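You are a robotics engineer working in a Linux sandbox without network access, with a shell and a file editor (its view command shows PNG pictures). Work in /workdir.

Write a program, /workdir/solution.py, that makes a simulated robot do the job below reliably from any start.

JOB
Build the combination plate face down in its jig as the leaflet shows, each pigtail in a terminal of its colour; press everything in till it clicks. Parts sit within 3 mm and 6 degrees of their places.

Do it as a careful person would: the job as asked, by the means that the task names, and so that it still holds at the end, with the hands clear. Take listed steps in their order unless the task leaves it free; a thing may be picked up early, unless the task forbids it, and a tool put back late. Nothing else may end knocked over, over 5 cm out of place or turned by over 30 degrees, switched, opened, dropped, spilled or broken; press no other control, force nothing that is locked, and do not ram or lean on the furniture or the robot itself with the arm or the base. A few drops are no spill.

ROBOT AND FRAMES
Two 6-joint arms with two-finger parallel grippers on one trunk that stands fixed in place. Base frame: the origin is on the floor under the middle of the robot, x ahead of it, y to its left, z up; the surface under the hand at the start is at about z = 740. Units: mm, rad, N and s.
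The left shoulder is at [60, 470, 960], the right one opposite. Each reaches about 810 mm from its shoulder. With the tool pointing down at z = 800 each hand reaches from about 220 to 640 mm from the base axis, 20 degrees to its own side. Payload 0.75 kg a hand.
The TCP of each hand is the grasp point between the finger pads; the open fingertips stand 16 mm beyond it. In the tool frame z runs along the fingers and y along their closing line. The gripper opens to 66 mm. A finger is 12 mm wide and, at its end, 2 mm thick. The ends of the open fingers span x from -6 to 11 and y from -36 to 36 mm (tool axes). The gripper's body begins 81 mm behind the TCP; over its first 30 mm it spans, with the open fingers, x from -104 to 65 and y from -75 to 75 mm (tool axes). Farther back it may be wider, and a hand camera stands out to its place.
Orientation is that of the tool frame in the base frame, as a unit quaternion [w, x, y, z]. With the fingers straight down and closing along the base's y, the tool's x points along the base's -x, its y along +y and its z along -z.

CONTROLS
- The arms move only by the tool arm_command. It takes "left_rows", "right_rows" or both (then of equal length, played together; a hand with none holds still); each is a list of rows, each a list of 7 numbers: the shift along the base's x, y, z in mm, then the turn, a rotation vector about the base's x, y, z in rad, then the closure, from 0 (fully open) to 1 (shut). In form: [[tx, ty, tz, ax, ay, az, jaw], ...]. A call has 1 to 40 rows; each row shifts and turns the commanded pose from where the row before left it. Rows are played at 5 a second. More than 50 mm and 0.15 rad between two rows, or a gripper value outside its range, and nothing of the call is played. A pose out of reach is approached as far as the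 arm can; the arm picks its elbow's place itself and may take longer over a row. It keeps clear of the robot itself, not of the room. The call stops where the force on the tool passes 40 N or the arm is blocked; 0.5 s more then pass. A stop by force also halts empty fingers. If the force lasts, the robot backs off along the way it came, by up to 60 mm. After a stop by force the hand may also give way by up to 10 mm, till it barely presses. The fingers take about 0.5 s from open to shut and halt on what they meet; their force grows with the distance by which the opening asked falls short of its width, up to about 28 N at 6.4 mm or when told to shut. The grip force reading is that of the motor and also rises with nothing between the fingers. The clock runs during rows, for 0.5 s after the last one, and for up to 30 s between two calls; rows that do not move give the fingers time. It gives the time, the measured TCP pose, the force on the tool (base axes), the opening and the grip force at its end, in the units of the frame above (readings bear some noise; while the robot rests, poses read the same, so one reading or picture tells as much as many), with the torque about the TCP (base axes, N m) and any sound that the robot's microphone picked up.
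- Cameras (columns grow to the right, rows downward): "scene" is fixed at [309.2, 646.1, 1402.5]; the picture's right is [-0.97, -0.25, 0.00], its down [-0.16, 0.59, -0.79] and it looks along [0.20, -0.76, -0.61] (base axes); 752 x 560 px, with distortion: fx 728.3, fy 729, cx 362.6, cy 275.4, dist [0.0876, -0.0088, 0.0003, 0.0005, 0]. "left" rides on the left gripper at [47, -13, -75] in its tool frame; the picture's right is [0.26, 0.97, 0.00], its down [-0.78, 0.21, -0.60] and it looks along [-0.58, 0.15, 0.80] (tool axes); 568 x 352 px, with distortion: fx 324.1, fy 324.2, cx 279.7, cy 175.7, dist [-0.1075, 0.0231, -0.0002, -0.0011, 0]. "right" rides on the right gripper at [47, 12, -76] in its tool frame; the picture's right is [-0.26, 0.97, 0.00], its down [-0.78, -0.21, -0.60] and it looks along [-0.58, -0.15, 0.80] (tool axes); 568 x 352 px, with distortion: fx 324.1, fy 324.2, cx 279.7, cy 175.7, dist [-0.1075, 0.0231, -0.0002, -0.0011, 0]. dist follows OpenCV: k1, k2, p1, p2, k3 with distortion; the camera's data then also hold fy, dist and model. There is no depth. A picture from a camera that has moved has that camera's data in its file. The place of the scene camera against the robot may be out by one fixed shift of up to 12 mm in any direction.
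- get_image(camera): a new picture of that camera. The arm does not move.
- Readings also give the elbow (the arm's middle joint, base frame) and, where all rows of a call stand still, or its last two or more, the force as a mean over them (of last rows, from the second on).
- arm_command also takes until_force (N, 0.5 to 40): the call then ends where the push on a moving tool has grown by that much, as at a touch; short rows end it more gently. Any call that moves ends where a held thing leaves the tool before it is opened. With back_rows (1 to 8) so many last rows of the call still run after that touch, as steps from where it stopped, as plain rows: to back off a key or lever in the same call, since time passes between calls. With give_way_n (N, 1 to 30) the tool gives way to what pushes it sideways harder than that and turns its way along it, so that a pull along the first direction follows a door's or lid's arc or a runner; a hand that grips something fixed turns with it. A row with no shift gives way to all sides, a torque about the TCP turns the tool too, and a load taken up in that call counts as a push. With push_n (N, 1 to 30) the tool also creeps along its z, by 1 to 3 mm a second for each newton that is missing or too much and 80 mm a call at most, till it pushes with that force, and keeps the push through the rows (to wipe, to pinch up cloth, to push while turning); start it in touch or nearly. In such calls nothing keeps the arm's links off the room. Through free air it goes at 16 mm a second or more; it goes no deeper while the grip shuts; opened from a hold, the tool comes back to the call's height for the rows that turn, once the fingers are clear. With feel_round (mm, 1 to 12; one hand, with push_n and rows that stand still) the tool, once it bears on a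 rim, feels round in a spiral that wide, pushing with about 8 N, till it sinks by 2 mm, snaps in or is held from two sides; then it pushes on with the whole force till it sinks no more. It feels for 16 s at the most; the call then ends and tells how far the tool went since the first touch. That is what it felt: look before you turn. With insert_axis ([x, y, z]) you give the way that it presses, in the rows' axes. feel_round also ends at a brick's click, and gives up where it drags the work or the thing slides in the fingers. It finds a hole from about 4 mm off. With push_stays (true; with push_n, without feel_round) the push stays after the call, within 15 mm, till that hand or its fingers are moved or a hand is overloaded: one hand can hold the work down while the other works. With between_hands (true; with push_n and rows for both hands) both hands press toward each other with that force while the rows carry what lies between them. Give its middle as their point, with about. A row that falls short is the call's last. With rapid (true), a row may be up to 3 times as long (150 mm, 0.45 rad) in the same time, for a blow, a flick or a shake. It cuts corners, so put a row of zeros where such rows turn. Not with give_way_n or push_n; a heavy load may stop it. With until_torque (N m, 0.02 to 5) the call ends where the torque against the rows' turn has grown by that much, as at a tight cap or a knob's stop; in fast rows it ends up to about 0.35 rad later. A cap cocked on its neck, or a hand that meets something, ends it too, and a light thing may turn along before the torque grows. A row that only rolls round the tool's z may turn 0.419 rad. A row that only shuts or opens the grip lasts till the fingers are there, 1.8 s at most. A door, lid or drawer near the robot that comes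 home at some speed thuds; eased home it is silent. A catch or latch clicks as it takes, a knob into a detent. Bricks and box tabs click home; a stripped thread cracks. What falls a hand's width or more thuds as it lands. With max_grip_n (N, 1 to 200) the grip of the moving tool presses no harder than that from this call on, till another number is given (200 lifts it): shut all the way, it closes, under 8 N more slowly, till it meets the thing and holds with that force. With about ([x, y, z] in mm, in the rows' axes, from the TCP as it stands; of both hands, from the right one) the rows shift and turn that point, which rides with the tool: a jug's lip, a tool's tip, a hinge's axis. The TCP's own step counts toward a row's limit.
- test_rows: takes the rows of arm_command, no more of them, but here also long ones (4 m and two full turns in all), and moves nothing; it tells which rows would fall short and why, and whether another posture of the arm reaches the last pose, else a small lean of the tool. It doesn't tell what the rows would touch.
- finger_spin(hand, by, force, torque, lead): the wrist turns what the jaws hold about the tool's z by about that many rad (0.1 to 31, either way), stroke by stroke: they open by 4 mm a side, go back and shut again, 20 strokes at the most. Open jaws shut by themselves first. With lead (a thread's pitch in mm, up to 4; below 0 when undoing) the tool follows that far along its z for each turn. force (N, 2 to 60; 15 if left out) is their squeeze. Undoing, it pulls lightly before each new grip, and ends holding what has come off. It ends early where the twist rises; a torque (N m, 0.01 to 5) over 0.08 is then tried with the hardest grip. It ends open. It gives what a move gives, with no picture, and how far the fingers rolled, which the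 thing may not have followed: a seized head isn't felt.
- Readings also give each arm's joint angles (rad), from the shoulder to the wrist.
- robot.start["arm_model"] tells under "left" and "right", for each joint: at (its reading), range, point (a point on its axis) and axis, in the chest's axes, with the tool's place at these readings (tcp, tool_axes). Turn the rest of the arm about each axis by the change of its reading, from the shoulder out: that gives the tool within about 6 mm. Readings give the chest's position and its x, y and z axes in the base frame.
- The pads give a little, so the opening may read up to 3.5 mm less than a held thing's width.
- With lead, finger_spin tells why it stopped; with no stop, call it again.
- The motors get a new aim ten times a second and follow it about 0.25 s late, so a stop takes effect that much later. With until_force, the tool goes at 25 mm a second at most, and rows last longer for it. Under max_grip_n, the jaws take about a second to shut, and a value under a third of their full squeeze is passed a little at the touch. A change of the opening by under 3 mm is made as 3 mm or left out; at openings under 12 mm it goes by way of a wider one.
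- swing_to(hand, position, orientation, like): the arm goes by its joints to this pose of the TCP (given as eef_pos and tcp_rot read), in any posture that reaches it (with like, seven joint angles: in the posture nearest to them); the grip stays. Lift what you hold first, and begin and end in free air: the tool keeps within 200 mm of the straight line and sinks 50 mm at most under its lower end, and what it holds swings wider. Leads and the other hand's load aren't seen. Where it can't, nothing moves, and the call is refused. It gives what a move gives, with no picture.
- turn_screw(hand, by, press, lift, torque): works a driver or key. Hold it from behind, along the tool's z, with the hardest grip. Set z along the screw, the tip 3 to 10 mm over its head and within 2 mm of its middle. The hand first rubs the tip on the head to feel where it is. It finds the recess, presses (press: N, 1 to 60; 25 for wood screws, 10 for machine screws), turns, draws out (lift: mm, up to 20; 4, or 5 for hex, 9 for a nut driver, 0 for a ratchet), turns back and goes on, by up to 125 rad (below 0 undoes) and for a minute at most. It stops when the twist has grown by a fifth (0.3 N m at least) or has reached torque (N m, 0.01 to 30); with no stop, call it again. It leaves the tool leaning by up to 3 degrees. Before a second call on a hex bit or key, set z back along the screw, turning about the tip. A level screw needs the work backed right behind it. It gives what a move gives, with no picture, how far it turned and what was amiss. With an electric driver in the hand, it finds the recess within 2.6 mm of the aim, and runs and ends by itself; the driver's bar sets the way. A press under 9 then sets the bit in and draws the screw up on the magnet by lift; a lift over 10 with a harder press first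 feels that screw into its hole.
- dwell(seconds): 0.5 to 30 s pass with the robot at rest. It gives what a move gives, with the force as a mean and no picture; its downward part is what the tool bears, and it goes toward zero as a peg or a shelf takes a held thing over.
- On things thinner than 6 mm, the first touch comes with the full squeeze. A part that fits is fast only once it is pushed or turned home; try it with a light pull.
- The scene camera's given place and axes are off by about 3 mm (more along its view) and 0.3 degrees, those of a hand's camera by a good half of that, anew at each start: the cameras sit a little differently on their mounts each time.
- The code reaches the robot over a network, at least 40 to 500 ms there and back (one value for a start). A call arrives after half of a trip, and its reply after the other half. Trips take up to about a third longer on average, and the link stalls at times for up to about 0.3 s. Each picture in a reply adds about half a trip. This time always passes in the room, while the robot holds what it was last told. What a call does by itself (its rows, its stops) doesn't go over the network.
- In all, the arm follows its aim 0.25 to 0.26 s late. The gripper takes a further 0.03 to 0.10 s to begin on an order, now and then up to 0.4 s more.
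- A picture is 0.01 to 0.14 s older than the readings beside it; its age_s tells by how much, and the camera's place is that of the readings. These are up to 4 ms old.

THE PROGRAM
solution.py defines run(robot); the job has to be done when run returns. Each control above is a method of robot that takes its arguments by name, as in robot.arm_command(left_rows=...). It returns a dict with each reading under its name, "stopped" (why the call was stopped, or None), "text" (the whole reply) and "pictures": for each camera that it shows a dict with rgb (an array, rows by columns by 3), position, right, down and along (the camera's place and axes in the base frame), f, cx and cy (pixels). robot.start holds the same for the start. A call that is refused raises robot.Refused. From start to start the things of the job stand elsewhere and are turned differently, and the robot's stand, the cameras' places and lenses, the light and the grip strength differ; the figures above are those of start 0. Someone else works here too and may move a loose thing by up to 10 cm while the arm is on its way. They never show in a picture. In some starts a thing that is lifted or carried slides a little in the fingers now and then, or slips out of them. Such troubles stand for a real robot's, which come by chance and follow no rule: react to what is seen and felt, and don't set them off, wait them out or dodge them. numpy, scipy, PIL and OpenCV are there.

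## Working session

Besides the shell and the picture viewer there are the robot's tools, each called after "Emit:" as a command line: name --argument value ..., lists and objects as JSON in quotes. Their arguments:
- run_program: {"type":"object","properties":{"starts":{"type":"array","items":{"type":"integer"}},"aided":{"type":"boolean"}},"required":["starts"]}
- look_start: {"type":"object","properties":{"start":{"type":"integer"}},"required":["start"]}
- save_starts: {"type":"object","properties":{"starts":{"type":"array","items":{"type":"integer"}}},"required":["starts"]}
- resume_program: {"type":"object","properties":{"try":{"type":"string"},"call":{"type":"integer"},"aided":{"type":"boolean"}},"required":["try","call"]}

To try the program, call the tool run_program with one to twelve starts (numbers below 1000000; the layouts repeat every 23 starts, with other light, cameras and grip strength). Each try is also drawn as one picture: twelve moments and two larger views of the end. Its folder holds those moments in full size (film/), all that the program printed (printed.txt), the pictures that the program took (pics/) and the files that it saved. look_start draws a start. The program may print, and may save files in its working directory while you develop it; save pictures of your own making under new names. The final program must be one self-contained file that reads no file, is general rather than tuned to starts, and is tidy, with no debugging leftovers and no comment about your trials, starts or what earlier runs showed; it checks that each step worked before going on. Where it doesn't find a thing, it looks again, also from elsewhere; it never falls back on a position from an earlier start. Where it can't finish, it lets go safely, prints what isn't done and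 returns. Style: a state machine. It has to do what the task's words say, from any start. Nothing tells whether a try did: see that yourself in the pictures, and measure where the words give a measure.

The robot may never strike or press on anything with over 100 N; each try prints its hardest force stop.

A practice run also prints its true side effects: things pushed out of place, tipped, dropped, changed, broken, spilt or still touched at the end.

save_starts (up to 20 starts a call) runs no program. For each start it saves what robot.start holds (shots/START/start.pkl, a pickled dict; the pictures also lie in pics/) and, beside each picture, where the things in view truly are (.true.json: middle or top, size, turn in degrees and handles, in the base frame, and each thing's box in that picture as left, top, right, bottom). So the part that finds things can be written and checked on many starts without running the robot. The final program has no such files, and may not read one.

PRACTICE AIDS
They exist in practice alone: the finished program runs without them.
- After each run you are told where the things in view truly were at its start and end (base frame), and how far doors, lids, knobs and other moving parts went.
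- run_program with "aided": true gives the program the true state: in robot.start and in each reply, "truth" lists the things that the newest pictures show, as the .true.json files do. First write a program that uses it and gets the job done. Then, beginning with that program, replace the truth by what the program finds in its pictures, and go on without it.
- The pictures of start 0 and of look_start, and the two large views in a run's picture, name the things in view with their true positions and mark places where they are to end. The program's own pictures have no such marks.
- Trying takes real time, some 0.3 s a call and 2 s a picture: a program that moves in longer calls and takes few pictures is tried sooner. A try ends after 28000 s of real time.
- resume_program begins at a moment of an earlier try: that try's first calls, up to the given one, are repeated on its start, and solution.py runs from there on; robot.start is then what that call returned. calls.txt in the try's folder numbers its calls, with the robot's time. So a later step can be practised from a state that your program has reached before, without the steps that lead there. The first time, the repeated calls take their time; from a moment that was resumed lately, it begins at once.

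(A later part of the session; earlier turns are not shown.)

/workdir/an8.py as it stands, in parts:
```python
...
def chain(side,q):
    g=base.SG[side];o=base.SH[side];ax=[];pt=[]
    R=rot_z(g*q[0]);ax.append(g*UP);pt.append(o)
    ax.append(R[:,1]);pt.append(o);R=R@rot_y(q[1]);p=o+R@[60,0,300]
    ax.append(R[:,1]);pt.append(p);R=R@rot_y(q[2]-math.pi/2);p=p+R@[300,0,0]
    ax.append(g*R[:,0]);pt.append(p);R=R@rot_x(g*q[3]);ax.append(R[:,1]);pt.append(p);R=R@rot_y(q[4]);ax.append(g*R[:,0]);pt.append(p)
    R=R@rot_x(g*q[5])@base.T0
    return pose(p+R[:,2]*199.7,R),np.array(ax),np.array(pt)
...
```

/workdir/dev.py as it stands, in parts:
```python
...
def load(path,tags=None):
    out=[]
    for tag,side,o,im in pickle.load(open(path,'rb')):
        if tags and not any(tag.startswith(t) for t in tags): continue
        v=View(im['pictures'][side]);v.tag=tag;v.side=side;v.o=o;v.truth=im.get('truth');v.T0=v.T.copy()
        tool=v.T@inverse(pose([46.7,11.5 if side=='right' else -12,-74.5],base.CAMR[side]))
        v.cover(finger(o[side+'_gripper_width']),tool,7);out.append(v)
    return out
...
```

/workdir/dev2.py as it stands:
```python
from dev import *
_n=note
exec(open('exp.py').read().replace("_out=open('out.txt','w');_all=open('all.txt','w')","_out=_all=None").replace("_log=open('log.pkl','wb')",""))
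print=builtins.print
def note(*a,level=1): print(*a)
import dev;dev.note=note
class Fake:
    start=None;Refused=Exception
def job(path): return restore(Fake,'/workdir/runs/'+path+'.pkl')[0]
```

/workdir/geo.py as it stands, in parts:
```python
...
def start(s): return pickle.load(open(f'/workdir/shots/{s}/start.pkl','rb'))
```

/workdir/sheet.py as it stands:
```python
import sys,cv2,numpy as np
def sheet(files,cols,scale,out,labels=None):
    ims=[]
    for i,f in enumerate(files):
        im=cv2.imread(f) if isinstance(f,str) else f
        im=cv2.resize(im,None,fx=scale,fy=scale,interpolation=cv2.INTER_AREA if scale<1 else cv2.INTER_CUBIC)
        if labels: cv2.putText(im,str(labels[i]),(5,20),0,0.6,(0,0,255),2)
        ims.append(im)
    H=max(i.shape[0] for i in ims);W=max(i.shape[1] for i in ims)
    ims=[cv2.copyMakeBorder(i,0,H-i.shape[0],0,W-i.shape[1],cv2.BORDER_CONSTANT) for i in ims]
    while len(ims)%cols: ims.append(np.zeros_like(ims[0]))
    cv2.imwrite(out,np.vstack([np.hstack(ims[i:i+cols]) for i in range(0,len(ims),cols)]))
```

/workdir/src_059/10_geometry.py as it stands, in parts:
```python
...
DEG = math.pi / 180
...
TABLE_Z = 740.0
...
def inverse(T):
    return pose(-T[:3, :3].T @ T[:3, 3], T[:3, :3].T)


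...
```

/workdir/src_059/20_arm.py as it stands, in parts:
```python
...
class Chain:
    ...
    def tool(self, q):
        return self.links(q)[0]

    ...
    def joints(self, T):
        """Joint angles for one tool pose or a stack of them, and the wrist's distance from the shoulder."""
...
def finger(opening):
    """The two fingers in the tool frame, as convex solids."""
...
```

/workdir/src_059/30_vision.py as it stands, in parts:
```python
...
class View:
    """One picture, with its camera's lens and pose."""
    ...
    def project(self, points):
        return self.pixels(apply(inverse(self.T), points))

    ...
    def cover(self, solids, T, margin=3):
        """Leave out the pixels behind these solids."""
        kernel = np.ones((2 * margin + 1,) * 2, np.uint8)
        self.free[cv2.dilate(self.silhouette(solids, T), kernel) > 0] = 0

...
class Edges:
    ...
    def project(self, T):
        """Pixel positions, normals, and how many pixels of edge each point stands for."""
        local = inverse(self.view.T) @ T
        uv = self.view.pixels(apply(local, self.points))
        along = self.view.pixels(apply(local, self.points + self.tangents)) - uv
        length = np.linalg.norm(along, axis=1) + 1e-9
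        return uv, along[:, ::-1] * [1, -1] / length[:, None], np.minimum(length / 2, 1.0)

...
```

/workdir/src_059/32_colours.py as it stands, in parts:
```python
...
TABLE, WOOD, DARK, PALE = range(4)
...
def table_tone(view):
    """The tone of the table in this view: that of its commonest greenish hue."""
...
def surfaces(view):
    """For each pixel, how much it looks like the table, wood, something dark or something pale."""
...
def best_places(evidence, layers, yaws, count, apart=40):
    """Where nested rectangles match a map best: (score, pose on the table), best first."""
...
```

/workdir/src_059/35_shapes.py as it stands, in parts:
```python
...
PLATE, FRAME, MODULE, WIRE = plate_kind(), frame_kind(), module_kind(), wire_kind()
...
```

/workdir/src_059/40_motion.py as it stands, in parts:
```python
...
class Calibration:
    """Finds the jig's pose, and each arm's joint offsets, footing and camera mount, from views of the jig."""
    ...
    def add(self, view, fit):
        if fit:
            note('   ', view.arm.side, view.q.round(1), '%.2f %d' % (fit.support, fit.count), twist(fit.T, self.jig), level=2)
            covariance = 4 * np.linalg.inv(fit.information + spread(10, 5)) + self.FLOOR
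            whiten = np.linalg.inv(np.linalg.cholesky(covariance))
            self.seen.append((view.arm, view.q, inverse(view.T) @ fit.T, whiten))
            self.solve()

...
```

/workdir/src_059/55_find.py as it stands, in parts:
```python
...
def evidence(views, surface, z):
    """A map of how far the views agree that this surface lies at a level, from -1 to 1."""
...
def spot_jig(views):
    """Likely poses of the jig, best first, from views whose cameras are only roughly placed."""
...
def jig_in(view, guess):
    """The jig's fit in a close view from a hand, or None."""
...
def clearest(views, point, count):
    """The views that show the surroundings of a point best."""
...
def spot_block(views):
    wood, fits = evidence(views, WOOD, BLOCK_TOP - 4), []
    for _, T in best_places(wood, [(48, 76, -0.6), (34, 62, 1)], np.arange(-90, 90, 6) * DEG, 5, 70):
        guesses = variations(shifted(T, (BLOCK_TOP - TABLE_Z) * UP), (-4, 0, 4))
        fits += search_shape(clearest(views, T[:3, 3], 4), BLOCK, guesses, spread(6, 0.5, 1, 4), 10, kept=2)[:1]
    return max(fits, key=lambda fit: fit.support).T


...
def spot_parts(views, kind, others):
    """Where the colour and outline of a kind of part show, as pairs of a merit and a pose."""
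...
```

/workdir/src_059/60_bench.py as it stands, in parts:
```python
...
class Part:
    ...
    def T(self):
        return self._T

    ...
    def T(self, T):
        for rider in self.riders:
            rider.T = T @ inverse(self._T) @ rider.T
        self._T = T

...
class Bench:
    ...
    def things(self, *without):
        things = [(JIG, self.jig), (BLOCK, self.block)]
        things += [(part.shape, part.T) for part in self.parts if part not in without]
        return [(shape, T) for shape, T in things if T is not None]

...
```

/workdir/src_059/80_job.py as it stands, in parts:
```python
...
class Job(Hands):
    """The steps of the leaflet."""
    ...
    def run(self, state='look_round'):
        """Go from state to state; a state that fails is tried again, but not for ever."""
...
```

```bash
cd /workdir; tail -5 runs/062_start126/calls.txt; tail -3 runs/062_start126/printed.txt; ls -la --time-style=full-iso runs/062_start12[4-7] | grep -v '^total'; ls runs/062_start126/pics | wc -l; ls -lt --time-style=full-iso runs/062_start126/pics | head -4; free -m; dmesg 2>/dev/null | tail -5; cat /sys/fs/cgroup/memory.max /sys/fs/cgroup/memory.peak /sys/fs/cgroup/memory.events 2>/dev/null; uptime
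```

```text
1225 1991.6 s swing_to
1226 1991.7 s get_image
1227 1996.3 s arm_command
1228 1997.2 s swing_to
1229 1997.3 s get_image
Step: fit pigtail
Step: fit pigtail
Step: fit pigtail
runs/062_start124:
drwxr-xr-x   4 agent agent    4096 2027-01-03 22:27:42.590151763 +0000 .
drwxr-xr-x 137 agent agent    4096 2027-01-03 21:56:31.154062297 +0000 ..
-rw-r--r--   1 agent agent   30647 1970-01-01 00:00:00.000000000 +0000 calls.txt
drwxr-xr-x   2 agent agent    4096 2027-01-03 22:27:42.506151759 +0000 film
-rw-r--r--   1 agent agent 1363033 1970-01-01 00:00:00.000000000 +0000 film.png
drwxr-xr-x   2 agent agent   20480 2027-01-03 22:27:00.688370312 +0000 pics
-rw-r--r--   1 agent agent     496 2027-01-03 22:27:08.727896781 +0000 printed.txt
-rw-r--r--   1 agent agent  120225 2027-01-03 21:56:21.721028441 +0000 solution.py

runs/062_start125:
drwxr-xr-x   4 agent agent    4096 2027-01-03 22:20:29.754131071 +0000 .
drwxr-xr-x 137 agent agent    4096 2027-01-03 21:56:31.154062297 +0000 ..
-rw-r--r--   1 agent agent   24175 1970-01-01 00:00:00.000000000 +0000 calls.txt
drwxr-xr-x   2 agent agent    4096 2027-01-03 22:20:29.622131065 +0000 film
-rw-r--r--   1 agent agent 1432841 1970-01-01 00:00:00.000000000 +0000 film.png
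drwxr-xr-x   2 agent agent   16384 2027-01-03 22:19:52.476032116 +0000 pics
-rw-r--r--   1 agent agent     347 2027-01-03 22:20:01.642129727 +0000 printed.txt
-rw-r--r--   1 agent agent  120225 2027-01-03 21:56:13.092843344 +0000 solution.py

runs/062_start126:
drwxr-xr-x   4 agent agent    4096 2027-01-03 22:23:13.778138912 +0000 .
drwxr-xr-x 137 agent agent    4096 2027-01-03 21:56:31.154062297 +0000 ..
-rw-r--r--   1 agent agent   29316 1970-01-01 00:00:00.000000000 +0000 calls.txt
drwxr-xr-x   2 agent agent    4096 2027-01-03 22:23:13.694138908 +0000 film
-rw-r--r--   1 agent agent 1486913 1970-01-01 00:00:00.000000000 +0000 film.png
drwxr-xr-x   2 agent agent   20480 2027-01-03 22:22:41.186667625 +0000 pics
-rw-r--r--   1 agent agent     346 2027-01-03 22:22:26.946136673 +0000 printed.txt
-rw-r--r--   1 agent agent  120225 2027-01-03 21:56:31.164432083 +0000 solution.py

runs/062_start127:
drwxr-xr-x   4 agent agent    4096 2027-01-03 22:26:01.882146949 +0000 .
drwxr-xr-x 137 agent agent    4096 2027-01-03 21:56:31.154062297 +0000 ..
-rw-r--r--   1 agent agent   31959 1970-01-01 00:00:00.000000000 +0000 calls.txt
drwxr-xr-x   2 agent agent    4096 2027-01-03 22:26:01.774146943 +0000 film
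-rw-r--r--   1 agent agent 1448419 1970-01-01 00:00:00.000000000 +0000 film.png
drwxr-xr-x   2 agent agent   20480 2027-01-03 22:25:14.024729351 +0000 pics
-rw-r--r--   1 agent agent     452 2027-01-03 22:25:28.016165939 +0000 printed.txt
-rw-r--r--   1 agent agent  120225 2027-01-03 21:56:30.596599196 +0000 solution.py
376
total 57724
-rw-r--r-- 1 agent agent    273 1970-01-01 00:00:00.000000000 +0000 000_left.json
-rw-r--r-- 1 agent agent 299752 1970-01-01 00:00:00.000000000 +0000 000_left.png
-rw-r--r-- 1 agent agent    275 1970-01-01 00:00:00.000000000 +0000 000_right.json
               total        used        free      shared  buff/cache   available
Mem:            3984         353        3575          13         287        3630
Swap:              0           0           0
 22:28:01 up  1:35,  0 users,  load average: 0.28, 1.28, 2.57
```

```bash
cd /workdir && sed -n 1555,1890p solution.py
```

```text
    return spun(wire_pose(T[:3, 3], T[:3, 2])) + spun(wire_pose(apply(T, WIRE_LENGTH * UP), -T[:3, 2]))


class Trouble(Exception):
    """A step didn't work out."""


class Part:
    """A part of the job.

    T is where it was last seen, seat where it belongs once that is settled, and tried lists the places
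    that searches for it have led to since it was last held. Its riders are the parts that move with it.
    """

    def __init__(self, name, kind, T):
        self.name, self.kind, self._T = name, kind, T
        self.seat = None
        self.clicked = False
        self.presses = 0
        self.tried, self.riders = [], []

    @property
    def T(self):
        return self._T

    @T.setter
    def T(self, T):
        for rider in self.riders:
            rider.T = T @ inverse(self._T) @ rider.T
        self._T = T

    @property
    def centre(self):
        return apply(self.T, self.kind.centre)

    @property
    def shape(self):
        return NAMED_MODULES.get(self.name, self.kind.shape)

    @property
    def colour(self):
        return self.name.split()[0]


class Bench:
    """The table with what stands on it, and both arms."""

    def __init__(self, robot):
        self.robot = robot
        self.heard = []
        self.arms = [Arm(robot, side, self.heard) for side in ('right', 'left')]
        self.ground = unseen_ground()
        self.jig = self.block = None
        self.parts = []
        self.parked = set()

    def other(self, arm):
        return self.arms[arm is self.arms[0]]

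    def of_kind(self, kind):
        return [part for part in self.parts if part.kind is kind]

    def things(self, *without):
        things = [(JIG, self.jig), (BLOCK, self.block)]
        things += [(part.shape, part.T) for part in self.parts if part not in without]
        return [(shape, T) for shape, T in things if T is not None]

    def around(self, part):
        return nearby(self.things(part), part.centre)

    def terrain(self, *without):
        return Terrain(self.ground, self.things(*without))

    def park(self, arm):
        if arm not in self.parked:
            self.travel(arm, pose(arm.chain.shoulder + [270, 40 * arm.chain.sign, 40], DOWN), alone=False)
            self.parked.add(arm)

    def travel(self, arm, goal, alone=True):
        """Bring a hand, with the part that it may hold, to a pose in free air."""
        if alone:
            self.park(self.other(arm))
        self.parked.discard(arm)
        part, held = arm.load or (None, None)
        arm.base, terrain = arm.footing, self.terrain(part, *part.riders) if part else self.terrain()
        for _ in range(3):
            way = route(arm, goal, terrain, arm.opening, part and apply(held, part.kind.points))
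            if arm.follow(way[:-1]):
                arm.swing(way[-1])
                return
            if part:
                self.check_hold(arm)
            arm.rise(10)
        raise Trouble(f'the {arm.side} arm was stopped on its way: {arm.reply["stopped"]}')

    def check_hold(self, arm):
        part, held = arm.load
        part.T = arm.tool() @ held
        if not arm.grip.holds(arm.opening):
            arm.load = part.seat = None
            raise Trouble(f'the {part.name} slipped out of the fingers')

    def view_of(self, target, distance, earlier=(), arms=None, slope=60 * DEG, novelty=0.0, dislike=None, fits=None):
        """Take a picture of a point, from another side than the earlier ones.

        dislike gives an extra cost for lines of sight; fits tells where a hand may go while the other one stays.
        """
        terrain, choices = self.terrain(), []
        for arm, farther in itertools.product(arms or self.arms, (0, 50, 110, 190)):
            tools = viewpoints(arm, target, distance + farther)
            sight, q = tools[:, :3, :3] @ arm.mount[:3, 2], arm.joints(tools)
            cost = 0.5 * posture_cost(arm, tools) + 4 * (np.arcsin(-sight[:, 2]) - slope) ** 2 + farther / 35
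            cost += 0.15 * np.abs(q - arm.q).sum(1) + 0.3 * (arm in self.parked)
            if dislike:
                cost += dislike(unit(target - (tools @ arm.mount)[:, :3, 3]))
            for view in earlier:
                cost += 4 * np.exp(8 * (sight @ unit(target - view.T[:3, 3]) - 1))
                cost += novelty * np.exp(-np.square((q - view.q) / 0.8).sum(1))
            choices += [(cost[k], arm, tools[k]) for k in np.nonzero(np.isfinite(cost))[0]]
        for _, arm, tool in sorted(choices, key=lambda choice: choice[0]):
            if terrain.opening_gap(tool, 0, 2) > 20 and (not fits or fits(tool)):
                self.travel(arm, tool, alone=not fits)
                if arm.opening < FULL_OPENING - 3:
                    arm.open_to(FULL_OPENING)
                return arm.look()
        raise Trouble('there is no place to look from')

    def posts(self, without):
        """Where the pigtails stand that may get in the way of seeing another one."""
        return [part.centre for part in self.of_kind(WIRE) if part is not without]

    def views_of(self, target, distance, count, **options):
        views = []
        for _ in range(count):
            views.append(self.view_of(target, distance, views, **options))
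        return views

    def sweep(self, places, distance):
        return [self.view_of(np.r_[place, TABLE_Z], distance) for place in places]

    def calibrate_on(self, guess):
        """Calibrate both arms on a jig that is thought to be there; return the calibration and its views, or None."""
        calibration, views = Calibration(self.arms, guess), []
        for arm in self.arms:
            own = []
            while calibration.count(arm) < 7 and len(own) - calibration.count(arm) < 4:
                own.append(self.view_of(calibration.jig[:3, 3], 190 if own else 240, own, [arm], novelty=8))
                calibration.add(own[-1], jig_in(own[-1], calibration.jig))
            if calibration.count(arm) < 5:
                return None
            views += own
        return calibration, views

    def calibrate(self):
        views = [View(picture) for picture in self.robot.start['pictures'].values()]
        for _ in range(2):
            for guess in spot_jig(views)[:2]:
                result = self.calibrate_on(guess)
                if result:
                    return result
            views = self.sweep(*QUICK_SWEEP)
        raise Trouble('the jig was not found')

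    def survey(self, places, distance):
        """Calibrate the arms, find the things of the job and map the rest."""
        self.ground, self.jig, self.block, self.parts = unseen_ground(), None, None, []
        calibration, views = self.calibrate()
        for place in places:
            views += self.sweep([place], distance)
            calibration.add(views[-1], jig_in(views[-1], calibration.jig))
        for view in views:
            view.T = view.arm.tool(view.q) @ view.arm.mount
        self.jig, self.block = calibration.jig, spot_block(views)
        for name, kind, count in (('frame', FRAME, 1), ('plate', PLATE, 1), ('module', MODULE, 3)):
            poses = best_first(spot_parts(views, kind, self.things()))[:count]
            if len(poses) < count:
                raise Trouble(f'a {name} was not found')
            self.parts += [Part(name, kind, T) for T in poses]
            for view, T in itertools.product(views, poses):
                view.cover(kind.shape.bulk, T)
        self.parts += [Part('pigtail', WIRE, T) for T in hole_poses(self.block)]
        for view, (shape, T) in itertools.product(views, self.things()):
            view.cover(shape.bulk, T)
        self.ground = ground_map(views)

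    def fit(self, part, views, guesses, prior, reach):
        """The best fit of a part near these guesses."""
        if part.kind is not WIRE:
            return search_shape(views, part.shape, guesses, prior, reach, self.around(part))[0]
        for view, other in itertools.product(views, self.of_kind(WIRE)):
            if other is not part:
                view.cover(WIRE.shape.bulk, other.T, 2)
        return fit_wire(views, part.colour, guesses[0], prior, self.around(part))

    def fit_resting(self, part, views):
        """The fit of a part that nothing holds. Unless the views show clearly that it is tilted, it lies level."""
        if part.clicked:
            return self.fit(part, views, [part.T], spread(2, 0.4), 8)
        if part.kind is WIRE:
            return self.fit_resting_wire(part, views)
        guesses = variations(part.T, [0], 5)
        if part.seat is not None:
            guesses += [shifted(T, height * UP) for T in variations(part.seat, [0], 5) for height in (0, 7, 14)]
        else:
            place = pose([*part.centre[:2], apply(part.T, part.kind.points)[:, 2].min()])
            guesses += lying_poses(part.kind, place @ pose(rotation=rot_z(heading(part.T[:3, 0]))))
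        free = self.fit(part, views, guesses, spread(4, 5), 8)
        level = self.fit(part, views, [straightened(free.T, part.kind.centre)], spread(4, 0.1, yaw=5), 4)
        return free if free.support > level.support + 0.06 else level

    def fit_resting_wire(self, part, views):
        """The fit of a loose pigtail. Unless it stands in a hole, it has to show as a whole and to lie on something."""
        fit, terrain = self.fit(part, views, [part.T], spread(2.5, 3), 8), self.terrain(part)
        foot, axis = fit.T[:3, 3], fit.T[:3, 2]
        if tilt_of(fit.T) < 25 * DEG and terrain.gap(foot, 0) < -4:
            return fit
        merit = wire_merit(views, part.colour, foot[None], axis[None])[0]
        if abs(axis[2]) < 0.07:
            fit.T = wire_pose(foot + axis * UP * WIRE_LENGTH / 2, unit(axis * [1, 1, 0]))
        gaps = terrain.gap(apply(fit.T, np.outer(STATIONS, UP)), 0) - WIRE_RADIUS
        drop = gaps[gaps > -5].min(initial=np.inf)
        if drop < 5:
            fit.T = shifted(fit.T, -drop * UP)
        fit.support = min(fit.support, 1.3 * merit / max(fit.count, 1)) * (drop < 15)
        return fit

    def locate(self, part):
        if not self.find(part):
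            raise Trouble(f'the {part.name} was not seen well')

    def find(self, part):
        """Look closely at a part, and search for it if it is loose and not where it was; True once it is seen."""
        def dislike(sights):
            return 2 * crowding(sights, part.centre, self.posts(part))

        options = dict(slope=45 * DEG, dislike=dislike) if part.kind is WIRE else {}
        for searched in (False, True, True):
            views = self.views_of(part.centre, 170, 2 + searched, **options)
            fit = self.fit_resting(part, views)
            enough = (0.62, 0.52) if part.clicked else ENOUGH_SUPPORT[part.kind]
            if fit.support > enough[searched] and (part.kind is WIRE or fit.count > 150):
                part.T = fit.T
                if part.kind is MODULE and not part.clicked:
                    self.identify(part, views)
                return True
            if not part.clicked:
                self.search(part)
        return False

    def identify(self, part, views):
        """Name a module by its terminals. One that doesn't stand upright has no name."""
        reading = None
        if tilt_of(part.T) < 15 * DEG:
            reading = read_module(views, part.T) or read_module(self.views_of(part.centre, 150, 3), part.T)
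        part.name, part.T = reading or ('module', part.T)
        for other in self.of_kind(MODULE):
            if other is not part and other.name == part.name:
                (part if other.clicked else other).name = 'module'

    def read_block(self):
        """Find the block again and the pigtails that stand in it; return their colours."""
        for _ in range(2):
            views = self.views_of(self.block[:3, 3] + 25 * UP, 220, 3, slope=45 * DEG)
            fit = search_shape(views, BLOCK, [self.block], spread(3, 0.2, 0.5, 3), 6)[0]
            if fit.support > 0.45:
                break
            self.block = spot_block(self.sweep(*QUICK_SWEEP))
        else:
            raise Trouble('the block with the pigtails was not found')
        self.block, found = fit.T, read_pigtails(views, fit.T)
        for part in self.of_kind(WIRE):
            if part.colour in found and not part.clicked:
                part.T = found[part.colour]
        return found

    def spot(self, part, views):
        """Poses in which a lost part may lie, best first."""
        others = [other for other in self.parts if other is not part]
        for view, other in itertools.product(views, others):
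            if other.kind is WIRE or other.seat is None:
                view.cover(other.shape.bulk, other.T, 2)
            elif other.kind is PLATE and part.kind is WIRE:
                view.cover([solid for solid in other.shape.bulk if solid[:, 2].max() > PLATE_FLOOR], other.T)

        def times(T, places, distance):
            return sum(np.linalg.norm(apply(T, part.kind.centre) - place) < distance for place in places)

        if part.kind is WIRE:
            found, least = spot_wires(views, part.colour, self.things(part)), 26 - 0.6 * len(views)
            return best_first([(merit / (1 + times(T, part.tried, 30)), T) for merit, T in found], least)
        alike = [other.centre for other in others if other.kind is part.kind]
        found = [(merit, T) for merit, T in spot_parts(views, part.kind, self.things(part)) if not times(T, alike, 15)]
        return best_first([(merit * 0.85 ** times(T, part.tried, 15), T) for merit, T in found])

    def search(self, part):
        """Find a part that has been moved or dropped: near its last place first, then anywhere."""
        if part.kind is WIRE and part.colour in self.read_block():
            return
        near = [np.clip(part.centre[:2] + step, (300, -450), (640, 400))
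                for step in itertools.product((-60, 60), (-70, 70))]
        views = []
        for places, distance in ((near, 300), QUICK_SWEEP, CLOSE_SWEEP):
            views += self.sweep(places, distance)
            poses = self.spot(part, views)
            if poses:
                part.T, part.seat = poses[0], None
                part.tried.append(part.centre)
                return
        raise Trouble(f'the {part.name} was not found')

    def stops(self, part, rests):
        """Free places where a part may be set down, as pairs of a pose and a cost."""
        places = []
        if part.kind is WIRE and tilt_of(part.T) < 25 * DEG:
            others = [other.centre for other in self.parts if other is not part]
            free = [T for T in hole_poses(self.block)
                    if np.linalg.norm(apply(T, WIRE.centre) - others, axis=1).min() > 15]
            places = [place for T in free for place in spun(T, 30)]
        taken = self.terrain(part).height[::CELL, ::CELL] > TABLE_Z
        room = ndimage.distance_transform_edt(~taken) * CELL - part.kind.radius
        cost = np.linalg.norm(GRID - (self.jig[:2, 3] - [150, 0]), axis=-1) / 200 + np.maximum(45 - room, 0) / 20
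        cost[(room < 8) | (np.abs(GRID[..., 0] - 410) > 110) | ~WORK_AREA] = np.inf
        cost += 5 * bool(places)
        for _ in range(4):
            i, j = np.unravel_index(np.argmin(cost), cost.shape)
            if np.isfinite(cost[i, j]):
                places += [(U @ rest, cost[i, j]) for rest in rests
                           for U in variations(pose([*GRID[i, j], TABLE_Z]), range(0, 360, 30))]
            cost[np.linalg.norm(GRID - GRID[i, j], axis=-1) < 100] = np.inf
        return places


# ---------------------------------------------------------------------------
# Handling the parts.
# ---------------------------------------------------------------------------
```

View /workdir/runs/062_start123/film.png

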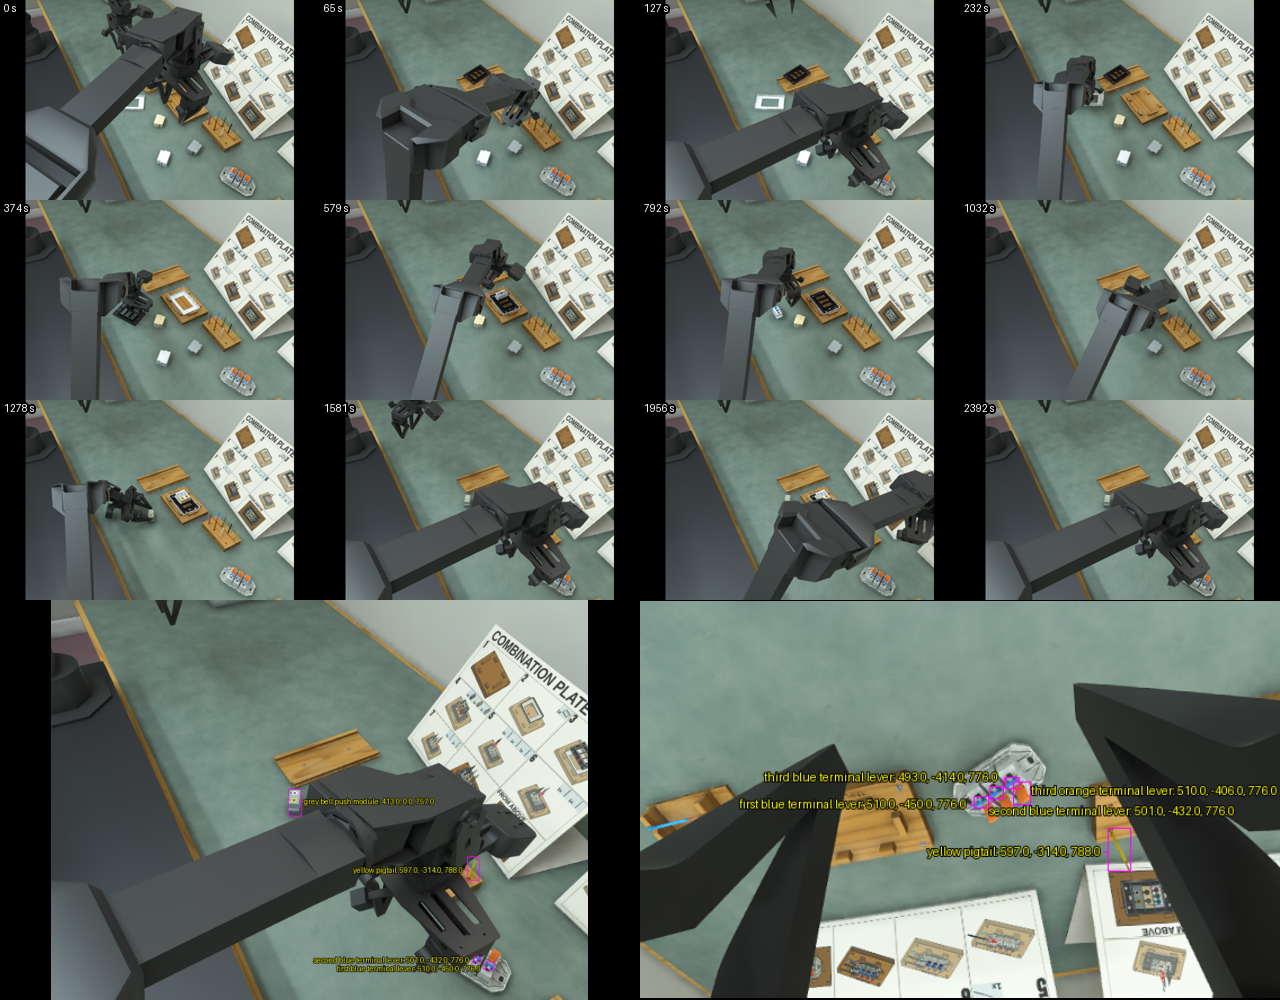

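```bash
cd /workdir && grep -n "^class View" -A92 src/30_vision.py | cut -d- -f2- ; grep -n "^def surfaces" -B14 -A62 src/*.py | cut -d- -f3-; grep -n "lru_cache\|functools" src/*.py
```

```text
21:class View:
    """One picture, with its camera's lens and pose."""

    def __init__(self, picture):
        self.rgb = np.asarray(picture['rgb'], np.uint8)
        self.focal = np.array([picture['f'], picture.get('fy', picture['f'])])
        self.centre = np.array([picture['cx'], picture['cy']])
        self.dist = np.array(picture.get('dist', [0] * 5), float)
        axes = np.array([picture['right'], picture['down'], picture['along']], float).T
        self.T = pose(picture['position'], Rotation.from_matrix(axes).as_matrix())
        self.size = np.array(self.rgb.shape[1::-1])
        self.free = np.zeros(self.rgb.shape[:2], np.uint8)
        self.free[3:-3, 3:-3] = 1
        level = np.percentile(self.rgb[::4, ::4, 1], 70)
        smooth = cv2.GaussianBlur(self.rgb.astype(np.float32), (0, 0), 0.7) @ OPPONENT.T * (150 / max(level, 30))
        self.dx, self.dy = (np.rint(cv2.Sobel(smooth, -1, *order, scale=GRADIENT_STEPS / 8)).astype(np.int16)
                            for order in ((1, 0), (0, 1)))

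    def tones(self, blur=1.0):
        """For each pixel its brightness, redness and blueness, as logarithms."""
        r, g, b = np.moveaxis(np.log(cv2.GaussianBlur(self.rgb.astype(np.float32), (0, 0), blur) + 4), -1, 0)
        return np.stack([g, r - g, b - g], -1)

    def pixels(self, local):
        """Pixel positions of points given in the camera's frame."""
        xy = local[..., :2] / np.maximum(local[..., 2:], 1.0)
        xy = np.clip(xy, -3, 3)
        k1, k2, p1, p2, k3 = self.dist
        x, y = xy[..., 0], xy[..., 1]
        r2 = np.minimum(x * x + y * y, 2.0)
        radial = 1 + r2 * (k1 + r2 * (k2 + r2 * k3))
        bent = np.stack([x * radial + 2 * p1 * x * y + p2 * (r2 + 2 * x * x),
                         y * radial + 2 * p2 * x * y + p1 * (r2 + 2 * y * y)], -1)
        return bent * self.focal + self.centre

    def project(self, points):
        return self.pixels(apply(inverse(self.T), points))

    def rays(self, uv):
        K = np.array([[self.focal[0], 0, self.centre[0]], [0, self.focal[1], self.centre[1]], [0, 0, 1]])
        xy = cv2.undistortPoints(np.asarray(uv, float).reshape(-1, 1, 2), K, self.dist).reshape(-1, 2)
        return unit(np.c_[xy, np.ones(len(xy))]) @ self.T[:3, :3].T

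    def on_level(self, uv, z):
        rays = self.rays(uv)
        return self.T[:3, 3] + rays * ((z - self.T[2, 3]) / np.minimum(rays[:, 2:], -1e-3))

    def is_free(self, uv):
        ij = np.clip(np.rint(uv), 0, self.size - 1).astype(int)
        return self.free[ij[..., 1], ij[..., 0]] > 0

    def silhouette(self, solids, T):
        mask = np.zeros_like(self.free)
        to_camera = inverse(self.T) @ T
        for solid in solids:
            local = apply(to_camera, solid)
            if local[:, 2].min() > 5:
                outline = cv2.convexHull(np.rint(self.pixels(local) * 8).astype(np.int32))
                cv2.fillConvexPoly(mask, outline, 1, shift=3)
        return mask

    def cover(self, solids, T, margin=3):
        """Leave out the pixels behind these solids."""
        kernel = np.ones((2 * margin + 1,) * 2, np.uint8)
        self.free[cv2.dilate(self.silhouette(solids, T), kernel) > 0] = 0

    def contrast(self, uv, normals):
        """Strength of an edge across the given normals, per pixel."""
        across = sample(self.dx, uv) * normals[..., :1] + sample(self.dy, uv) * normals[..., 1:]
        return np.linalg.norm(across, axis=-1) * self.is_free(uv) / GRADIENT_STEPS


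class Edges:
    """The edge points of a shape that one view can see."""

    def __init__(self, view, shape, T, others=()):
        self.view = view
        eye = view.T[:3, 3]
        points, tangents = shape.outline(apply(inverse(T), eye))
        world = apply(T, points)
        seen = view.is_free(view.project(world)) & (apply(inverse(view.T), world)[:, 2] > 20)
        for other, place in [(shape, T)] + list(others):
            into = inverse(place)
            seen[seen] = ~other.hides(apply(into, eye), apply(into, world[seen]))
        self.points, self.tangents = points[seen], tangents[seen]

    def __len__(self):
        return len(self.points)

    def project(self, T):
        """Pixel positions, normals, and how many pixels of edge each point stands for."""
        local = inverse(self.view.T) @ T
        uv = self.view.pixels(apply(local, self.points))

def table_tone(view):
    """The tone of the table in this view: that of its commonest greenish hue."""
    values, seen = from_above(view, view.tones(), TABLE_Z)
    values = values[seen & WORK_AREA & (values[..., 1] < 0) & (values[..., 0] > 3.6)]
    if len(values) < 100:
        return np.array([5.0, -0.15, -0.07])
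    centre = np.median(values, 0)
    for _ in range(5):
        near = np.linalg.norm(values[:, 1:] - centre[1:], axis=1)
        centre = np.median(values[near <= np.percentile(near, 40)], 0)
    return centre


src/32_colours.py:36:def surfaces(view):
    """For each pixel, how much it looks like the table, wood, something dark or something pale."""
    light, red, blue = np.moveaxis(view.tones() - table_tone(view), -1, 0)
    dark = light < -0.85
    wood = (red > 0.25) & (red - blue > 0.55) & (red < 1.2) & (light > -1.6)
    table = (np.hypot(red, blue) < 0.09) & ~dark & (light < 0.45)
    other = ~(table | wood)
    return np.stack([table, wood, other & (light < -0.55), other & ~dark], -1).astype(np.float32)


def disc(radius):
    return cv2.getStructuringElement(cv2.MORPH_ELLIPSE, (2 * round(radius) + 1,) * 2)


def rectangles(layers, yaw):
    """A kernel on the map's grid from nested rectangles (half width, half length, weight), outermost first."""
    radius = math.ceil(math.hypot(*layers[0][:2]) / CELL)
    offsets = np.moveaxis(np.mgrid[-radius:radius + 1, -radius:radius + 1], 0, -1) * CELL @ rot_z(yaw)[:2, :2]
    ring = sum((np.abs(offsets) <= layer[:2]).all(-1).astype(int) for layer in layers)
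    return sum((ring == k + 1) * layer[2] / (ring == k + 1).sum() for k, layer in enumerate(layers)).astype(np.float32)


def best_places(evidence, layers, yaws, count, apart=40):
    """Where nested rectangles match a map best: (score, pose on the table), best first."""
    scores = np.array([cv2.filter2D(evidence, -1, rectangles(layers, yaw), borderType=cv2.BORDER_CONSTANT)
                       for yaw in yaws])
    best, places = np.where(WORK_AREA, scores.max(0), -np.inf), []
    for _ in range(count):
        i, j = np.unravel_index(np.argmax(best), best.shape)
        places.append((best[i, j], pose([*GRID[i, j], TABLE_Z], rot_z(yaws[np.argmax(scores[:, i, j])]))))
        best[np.linalg.norm(GRID - GRID[i, j], axis=-1) < apart] = -np.inf
    return places
src/10_geometry.py:8:import functools
src/57_wire.py:20:@functools.lru_cache(maxsize=40)
```

```bash
cd /workdir && grep -h "^def best_places" -A28 src/*.py; grep -h "^def lying_poses" -A16 src/*.py; grep -h "^def clearest" -A10 src/*.py; grep -h "^def search_shape" -A26 src/*.py; cat s5.py | head -40; grep -h "    def look" -A10 src/*.py | head -14
```

```text
def best_places(evidence, layers, yaws, count, apart=40):
    """Where nested rectangles match a map best: (score, pose on the table), best first."""
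    scores = np.array([cv2.filter2D(evidence, -1, rectangles(layers, yaw), borderType=cv2.BORDER_CONSTANT)
                       for yaw in yaws])
    best, places = np.where(WORK_AREA, scores.max(0), -np.inf), []
    for _ in range(count):
        i, j = np.unravel_index(np.argmax(best), best.shape)
        places.append((best[i, j], pose([*GRID[i, j], TABLE_Z], rot_z(yaws[np.argmax(scores[:, i, j])]))))
        best[np.linalg.norm(GRID - GRID[i, j], axis=-1) < apart] = -np.inf
    return places
def lying_poses(kind, T):
    """Ways in which a part may lie on a surface, at this place and heading, level or propped on something."""
    if kind is MODULE:
        return [U @ rest for U in variations(T, range(0, 180, 15)) for rest in kind.rests]
    return [U @ kind.rests[0] for U in variations(T, (-6, 0, 6)) + variations(shifted(T, 9 * UP), (-6, 0, 6), 10)]


def stands_out(views, shape, T):
    """How well a shape fills a patch that is neither table nor wood, less the share of unexplained edges there."""
    sums = np.zeros((3, 2))
    for view in views:
        inside, lines = view.silhouette(shape.bulk, T), np.zeros_like(view.free)
        columns, rows = np.rint(Edges(view, shape, T).project(T)[0]).astype(int).T
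        lines[rows, columns] = 1
        around = cv2.dilate(inside, disc(9)) - cv2.dilate(inside, disc(3))
        plain = cv2.dilate(inside, disc(4)) > cv2.dilate(lines, disc(2))
        foreign = 1 - surfaces(view)[..., [TABLE, WOOD]].sum(-1)
def clearest(views, point, count):
    """The views that show the surroundings of a point best."""
    def merit(view):
        local = apply(inverse(view.T), circle(point, 30, 12))
        return (view.is_free(view.pixels(local)) & (local[:, 2] > 20)).mean() ** 2 / np.linalg.norm(local[0])

    return [view for view in sorted(views, key=merit, reverse=True)[:count] if merit(view) > 0]


def spot_block(views):
    wood, fits = evidence(views, WOOD, BLOCK_TOP - 4), []
def search_shape(views, shape, guesses, prior, reach, others=(), kept=5):
    """Fits of a shape, best first, from rough guesses that may be out by reach mm."""
    ranked = []
    for T in guesses:
        H, g, score = prior.copy(), np.zeros(6), 0.0
        for view in views:
            edges = Edges(view, shape, T, others)
            if len(edges) >= 10:
                shift, merit = edges.best_shift(T, reach * view.focal[0] / np.linalg.norm(view.T[:3, 3] - T[:3, 3]))
                normals = edges.project(T)[1]
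                J = edges.slopes(T, normals)[:, :3]
                H[:3, :3] += J.T @ J / 50
                g[:3] += J.T @ (normals @ shift) / 50
                score += merit
        ranked.append((score, nudged(T, np.linalg.solve(H, g))))
    ranked.sort(key=lambda entry: -entry[0])
    fits = [fit_shape(views, shape, T, prior, others, (8, 6, 4, 3, 2, 2, 1.5, 1.5)) for _, T in ranked[:kept]]
    return sorted(fits, key=lambda fit: -fit.support)
from dev2 import *
import dev,os,re
N=[];dev.note=lambda *a,**k:N.append(a)
for run in sys.argv[1:]:
    n=int(re.search(r'\[(\d+)\] Step: lay plate',open(run+'/out.txt').read()).group(1))
    J=job(run[5:]+'/ck%d'%n);views=[]
    for d in records(run+'/log.pkl'):
        if d['tag']!='survey': break
        views.append(d)
    views=[mkview(d) for d in views if d['n']==views[-1]['n']]
    parts=J.parts;J.parts=[];s=run[5:]
    for kind in (FRAME,PLATE,MODULE):
        N.clear();spot_parts(views,kind,J.things());t=[];f=[0]
        for a in N: (t if any(np.linalg.norm(p.centre-a[1])<8 for p in parts if p.kind is kind) else f).append(float(a[0].split()[3]))
        s+=' | %d %.2f %.2f'%(len(t),min(t+[9]),max(f))
        for p in parts:
            if p.kind is kind:
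                J.parts.append(p)
                for v in views: v.cover(kind.shape.bulk,p.T)
    print(s)
    def look(self):
        view = View(self.robot.get_image(camera=self.side)['pictures'][self.side])
        view.arm, view.q = self, self.fuse(self.q, view.T @ inverse(self.given_mount))
        view.T = self.tool(view.q) @ self.mount
        view.cover(finger(self.opening), self.tool(view.q), 7)
        return view


class Calibration:
    """Finds the jig's pose, and each arm's joint offsets, footing and camera mount, from views of the jig."""

--
    def look_round(self):
        self.survey(*next(self.sweeps))
```

Emit:
save_starts --starts '[123,130]'

```text
shots/123: start.pkl, pics/000_scene.true.json, pics/000_right.true.json, pics/000_left.true.json
shots/130: start.pkl, pics/000_scene.true.json, pics/000_right.true.json, pics/000_left.true.json
```

```bash
cd /workdir && cat runs/062_start123/pics/960_left.json; echo; cat runs/062_start123/pics/000_left.json; echo; cat dev2.py | head -30; grep -h "^def evidence" -A14 src/*.py;  grep -h "^def from_above" -A10 src/*.py; sed -n 18,32p src/57_wire.py; grep -h "    def fuse" -A8 src/*.py; grep -h "    def joints" -A6 src/*.py
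```

```text
{"position": [250.6, 191.8, 1106.2], "right": [0.5055, 0.8569, 0.1017], "down": [0.7815, -0.5046, 0.3669], "along": [0.3656, -0.1059, -0.9247], "f": 324.1, "cx": 279.7, "cy": 175.7, "fy": 324.2, "dist": [-0.1075, 0.0231, -0.0002, -0.0011, 0], "model": "radial", "age_s": 0.036}
{"position": [303.7, 40.9, 1070.7], "right": [-0.2532, 0.9673, 0.0119], "down": [0.7822, 0.1976, 0.5908], "along": [0.5691, 0.159, -0.8068], "f": 324.1, "cx": 279.7, "cy": 175.7, "fy": 324.2, "dist": [-0.1075, 0.0231, -0.0002, -0.0011, 0], "model": "radial", "age_s": 0.036}
from dev import *
_n=note
exec(open('exp.py').read().replace("_out=open('out.txt','w');_all=open('all.txt','w')","_out=_all=None").replace("_log=open('log.pkl','wb')",""))
print=builtins.print
def note(*a,level=1): print(*a)
import dev;dev.note=note
class Fake:
    start=None;Refused=Exception
def job(path): return restore(Fake,'/workdir/runs/'+path+'.pkl')[0]
def evidence(views, surface, z):
    """A map of how far the views agree that this surface lies at a level, from -1 to 1."""
    votes, count = np.zeros((2,) + GRID.shape[:2], np.float32)
    for view in views:
        share, seen = from_above(view, surfaces(view)[..., surface], z)
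        votes += (2 * share - 1) * seen
        count += seen
    return votes / np.maximum(count, 1)


def spot_jig(views):
    """Likely poses of the jig, best first, from views whose cameras are only roughly placed."""
    fits = []
    for view in views:
        wood = evidence([view], WOOD, JIG_TOP)
def from_above(view, image, z, region=np.s_[:, :]):
    """An image of this view laid on the map at a level, and where the view sees that level."""
    cells = GRID[region]
    local = apply(inverse(view.T), np.concatenate([cells, np.full(cells.shape[:2] + (1,), z)], -1))
    uv = view.pixels(local)
    return sample(image, uv), view.is_free(uv) & (local[..., 2] > 0.5 * np.linalg.norm(local, axis=-1))


def table_tone(view):
    """The tone of the table in this view: that of its commonest greenish hue."""
    values, seen = from_above(view, view.tones(), TABLE_Z)


@functools.lru_cache(maxsize=40)
def wire_tones(view):
    return ((view.tones(0.4) - table_tone(view)) * TONE_WEIGHTS).astype(np.float32)


def wire_likeness(view, tones, colour, feet, axes, stations=STATIONS):
    """For each station of each pigtail: how much of a stripe of its colour shows there, and how much could show.

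    From afar the stripe is blurred, and its tone is mixed with that of the ground beside it.
    """
    into, bare, upright = inverse(view.T), is_bare(stations)[:, None], np.abs(axes[:, 2, None, None])
    pure = (upright * np.where(bare, COPPER_TONE, WIRE_TONES[colour])
            + (1 - upright) * np.where(bare, LYING_COPPER_TONE, LYING_TONES[colour])) * TONE_WEIGHTS
    def fuse(self, q, T):
        """The joint angles that agree best with a reading of the joints and one of the pose."""
        scale = np.array([0.15] * 3 + [0.001] * 3)
        J = self.chain.jacobian(q) / scale[:, None]
        return q + np.linalg.solve(J.T @ J + np.eye(6) / 0.0007 ** 2, J.T @ (difference(T, self.chain.tool(q)) / scale))

    def tool(self, q=None):
        return self.base @ self.chain.tool((self.q if q is None else q) + self.offsets)

    def joints(self, T):
        """Joint angles for one tool pose or a stack of them, and the wrist's distance from the shoulder."""
        wrist = T[..., :3, 3] - T[..., :3, 2] * HAND - self.shoulder
        upper, bend = np.linalg.norm(UPPER_ARM), math.atan2(UPPER_ARM[0], UPPER_ARM[2])
        distance = np.linalg.norm(wrist, axis=-1)
        d = np.clip(distance, 50.0, upper + FOREARM - 0.01)
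        waist = np.arctan2(wrist[..., 1], wrist[..., 0])
--
    def joints(self, T):
        return self.chain.joints(inverse(self.base) @ T)[0] - self.offsets

    def reaches(self, T, stretch=0.0):
        """Whether a pose is in reach; a stretch of 1 uses up the margin that plans leave."""
        q, distance = self.chain.joints(inverse(self.base) @ T)
        return (distance < REACH + 4 * stretch) & ((q > JOINT_MIN - 0.05 * stretch)
```

```bash
cd /workdir && cat > off.py <<'E'
"""Offline views from the pictures of a tidy run."""
from dev2 import *
import dev,os,glob,json,pickle
def picture(f):
    p=json.load(open(f[:-4]+'.json'));p['rgb']=cv2.imread(f)[...,::-1].copy();return p
class Off:
    def __init__(s,run,start=None):
        s.run='/workdir/runs/'+run;n=start or run.split('start')[1]
        class R: start=pickle.load(open(f'/workdir/shots/{n}/start.pkl','rb'));Refused=Exception
        s.R=R;s.J=J=Job(R)
        s.files={int(os.path.basename(f).split('_')[0]):f for f in glob.glob(s.run+'/pics/*.png') if '000_' != os.path.basename(f)[:4]}
        s.ns=sorted(s.files)
        keepn=dev.note;dev.note=lambda *a,**k:None
        guess=spot_jig([View(p) for p in R.start['pictures'].values()])[0]
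        c=Calibration(J.arms,guess);vs=[]
        for n in s.ns[:19]:
            v=s.view(n);c.add(v,jig_in(v,c.jig))
        J.jig=c.jig;J.block=spot_block([s.view(n) for n in s.ns[:19]]);dev.note=keepn
    def view(s,n):
        f=s.files[n];arm=s.J.arms['left' in os.path.basename(f)]
        v=View(picture(f));v.n=n
        q=arm.chain.joints(v.T@inverse(arm.given_mount))[0]
        v.arm,v.q=arm,q;v.T=arm.tool(q)@arm.mount;v.cover(finger(66),arm.tool(q),7);return v
E
cat > a123.py <<'E'
from off import *
o=Off('062_start123');J=o.J;print(J.jig[:3,3],J.block[:3,3])
P=np.array([413,0,757.])+np.r_[J.jig[:2,3]-[540,-80],0]
vs=[o.view(n) for n in o.ns if 900<n<=1043]
tiles=[];t2=[]
for v in clearest(vs,P,12):
    u=v.project(P);tiles.append(cv2.resize(cv2.getRectSubPix(v.rgb,(90,90),tuple(map(float,u))),(130,130)))
    S=surfaces(v);t2.append(cv2.resize(cv2.getRectSubPix((S[...,[1,0,3]]*255).astype(np.uint8),(90,90),tuple(map(float,u))),(130,130)))
    print(v.n,table_tone(v).round(2),end='; ')
cv2.imwrite('v/a123.png',np.vstack([np.hstack(tiles),np.hstack(t2)])[...,::-1])
for k in (4,10,len(vs)):
    print([(round(float(s),2),T[:2,3].round().tolist()) for s,T in best_places(evidence(vs[-k:],PALE,TABLE_Z+13),[(36,40,-0.7),(15,21,1)],np.arange(0,180,10)*DEG,9)])
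spot_parts(vs,MODULE,J.things())
E
python3 a123.py
```

```text
[539.53 -81.75 757.48] [ 579.57 -267.72  762.04]
905 [ 5.02 -0.15 -0.09]; 1019 [ 5.08 -0.15 -0.09]; 948 [ 5.08 -0.18 -0.06]; 1007 [ 5.11 -0.15 -0.07]; 945 [ 5.07 -0.18 -0.06]; 966 [ 5.06 -0.15 -0.08]; 960 [ 5.13 -0.15 -0.07]; 942 [ 5.1  -0.18 -0.05]; 936 [ 5.12 -0.18 -0.06]; 977 [ 5.07 -0.16 -0.08]; 963 [ 4.98 -0.15 -0.1 ]; 1010 [ 5.03 -0.15 -0.09]; [(1.18, [688.0, -332.0]), (1.14, [494.0, -396.0]), (1.07, [724.0, -350.0]), (1.07, [710.0, -430.0]), (0.97, [506.0, -456.0]), (0.97, [728.0, -104.0]), (0.97, [712.0, -212.0]), (0.82, [728.0, -272.0]), (0.79, [710.0, -470.0])]
[(1.28, [418.0, 0.0]), (1.12, [490.0, -398.0]), (0.98, [506.0, -456.0]), (0.98, [722.0, -128.0]), (0.97, [688.0, -332.0]), (0.97, [554.0, -72.0]), (0.9, [710.0, -428.0]), (0.86, [708.0, -172.0]), (0.78, [700.0, -212.0])]
[(1.13, [492.0, -396.0]), (0.94, [508.0, -456.0]), (0.92, [688.0, -332.0]), (0.91, [710.0, -428.0]), (0.9, [720.0, -132.0]), (0.85, [708.0, -186.0]), (0.78, [694.0, -224.0]), (0.77, [684.0, -264.0]), (0.77, [564.0, -76.0])]
    spot 1.13 0.45 0.92 [ 493. -398.  754.] 177 565
    spot 0.94 0.49 0.61 [ 507. -453.  745.] 99 621
    spot 0.92 0.43 1.19 [ 697. -333.  753.] 26 387
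    spot 0.91 0.45 1.08 [ 712. -436.  747.] 165 523
    spot 0.90 0.41 0.35 [ 728. -135.  757.] 174 475
    spot 0.85 0.46 0.84 [ 724. -189.  739.] 21 369
    spot 0.78 0.40 0.53 [ 703. -228.  751.] 167 506
    spot 0.77 0.50 0.47 [ 695. -274.  746.] 108 436
    spot 0.77 0.49 0.50 [561. -75. 765.] 172 465
```

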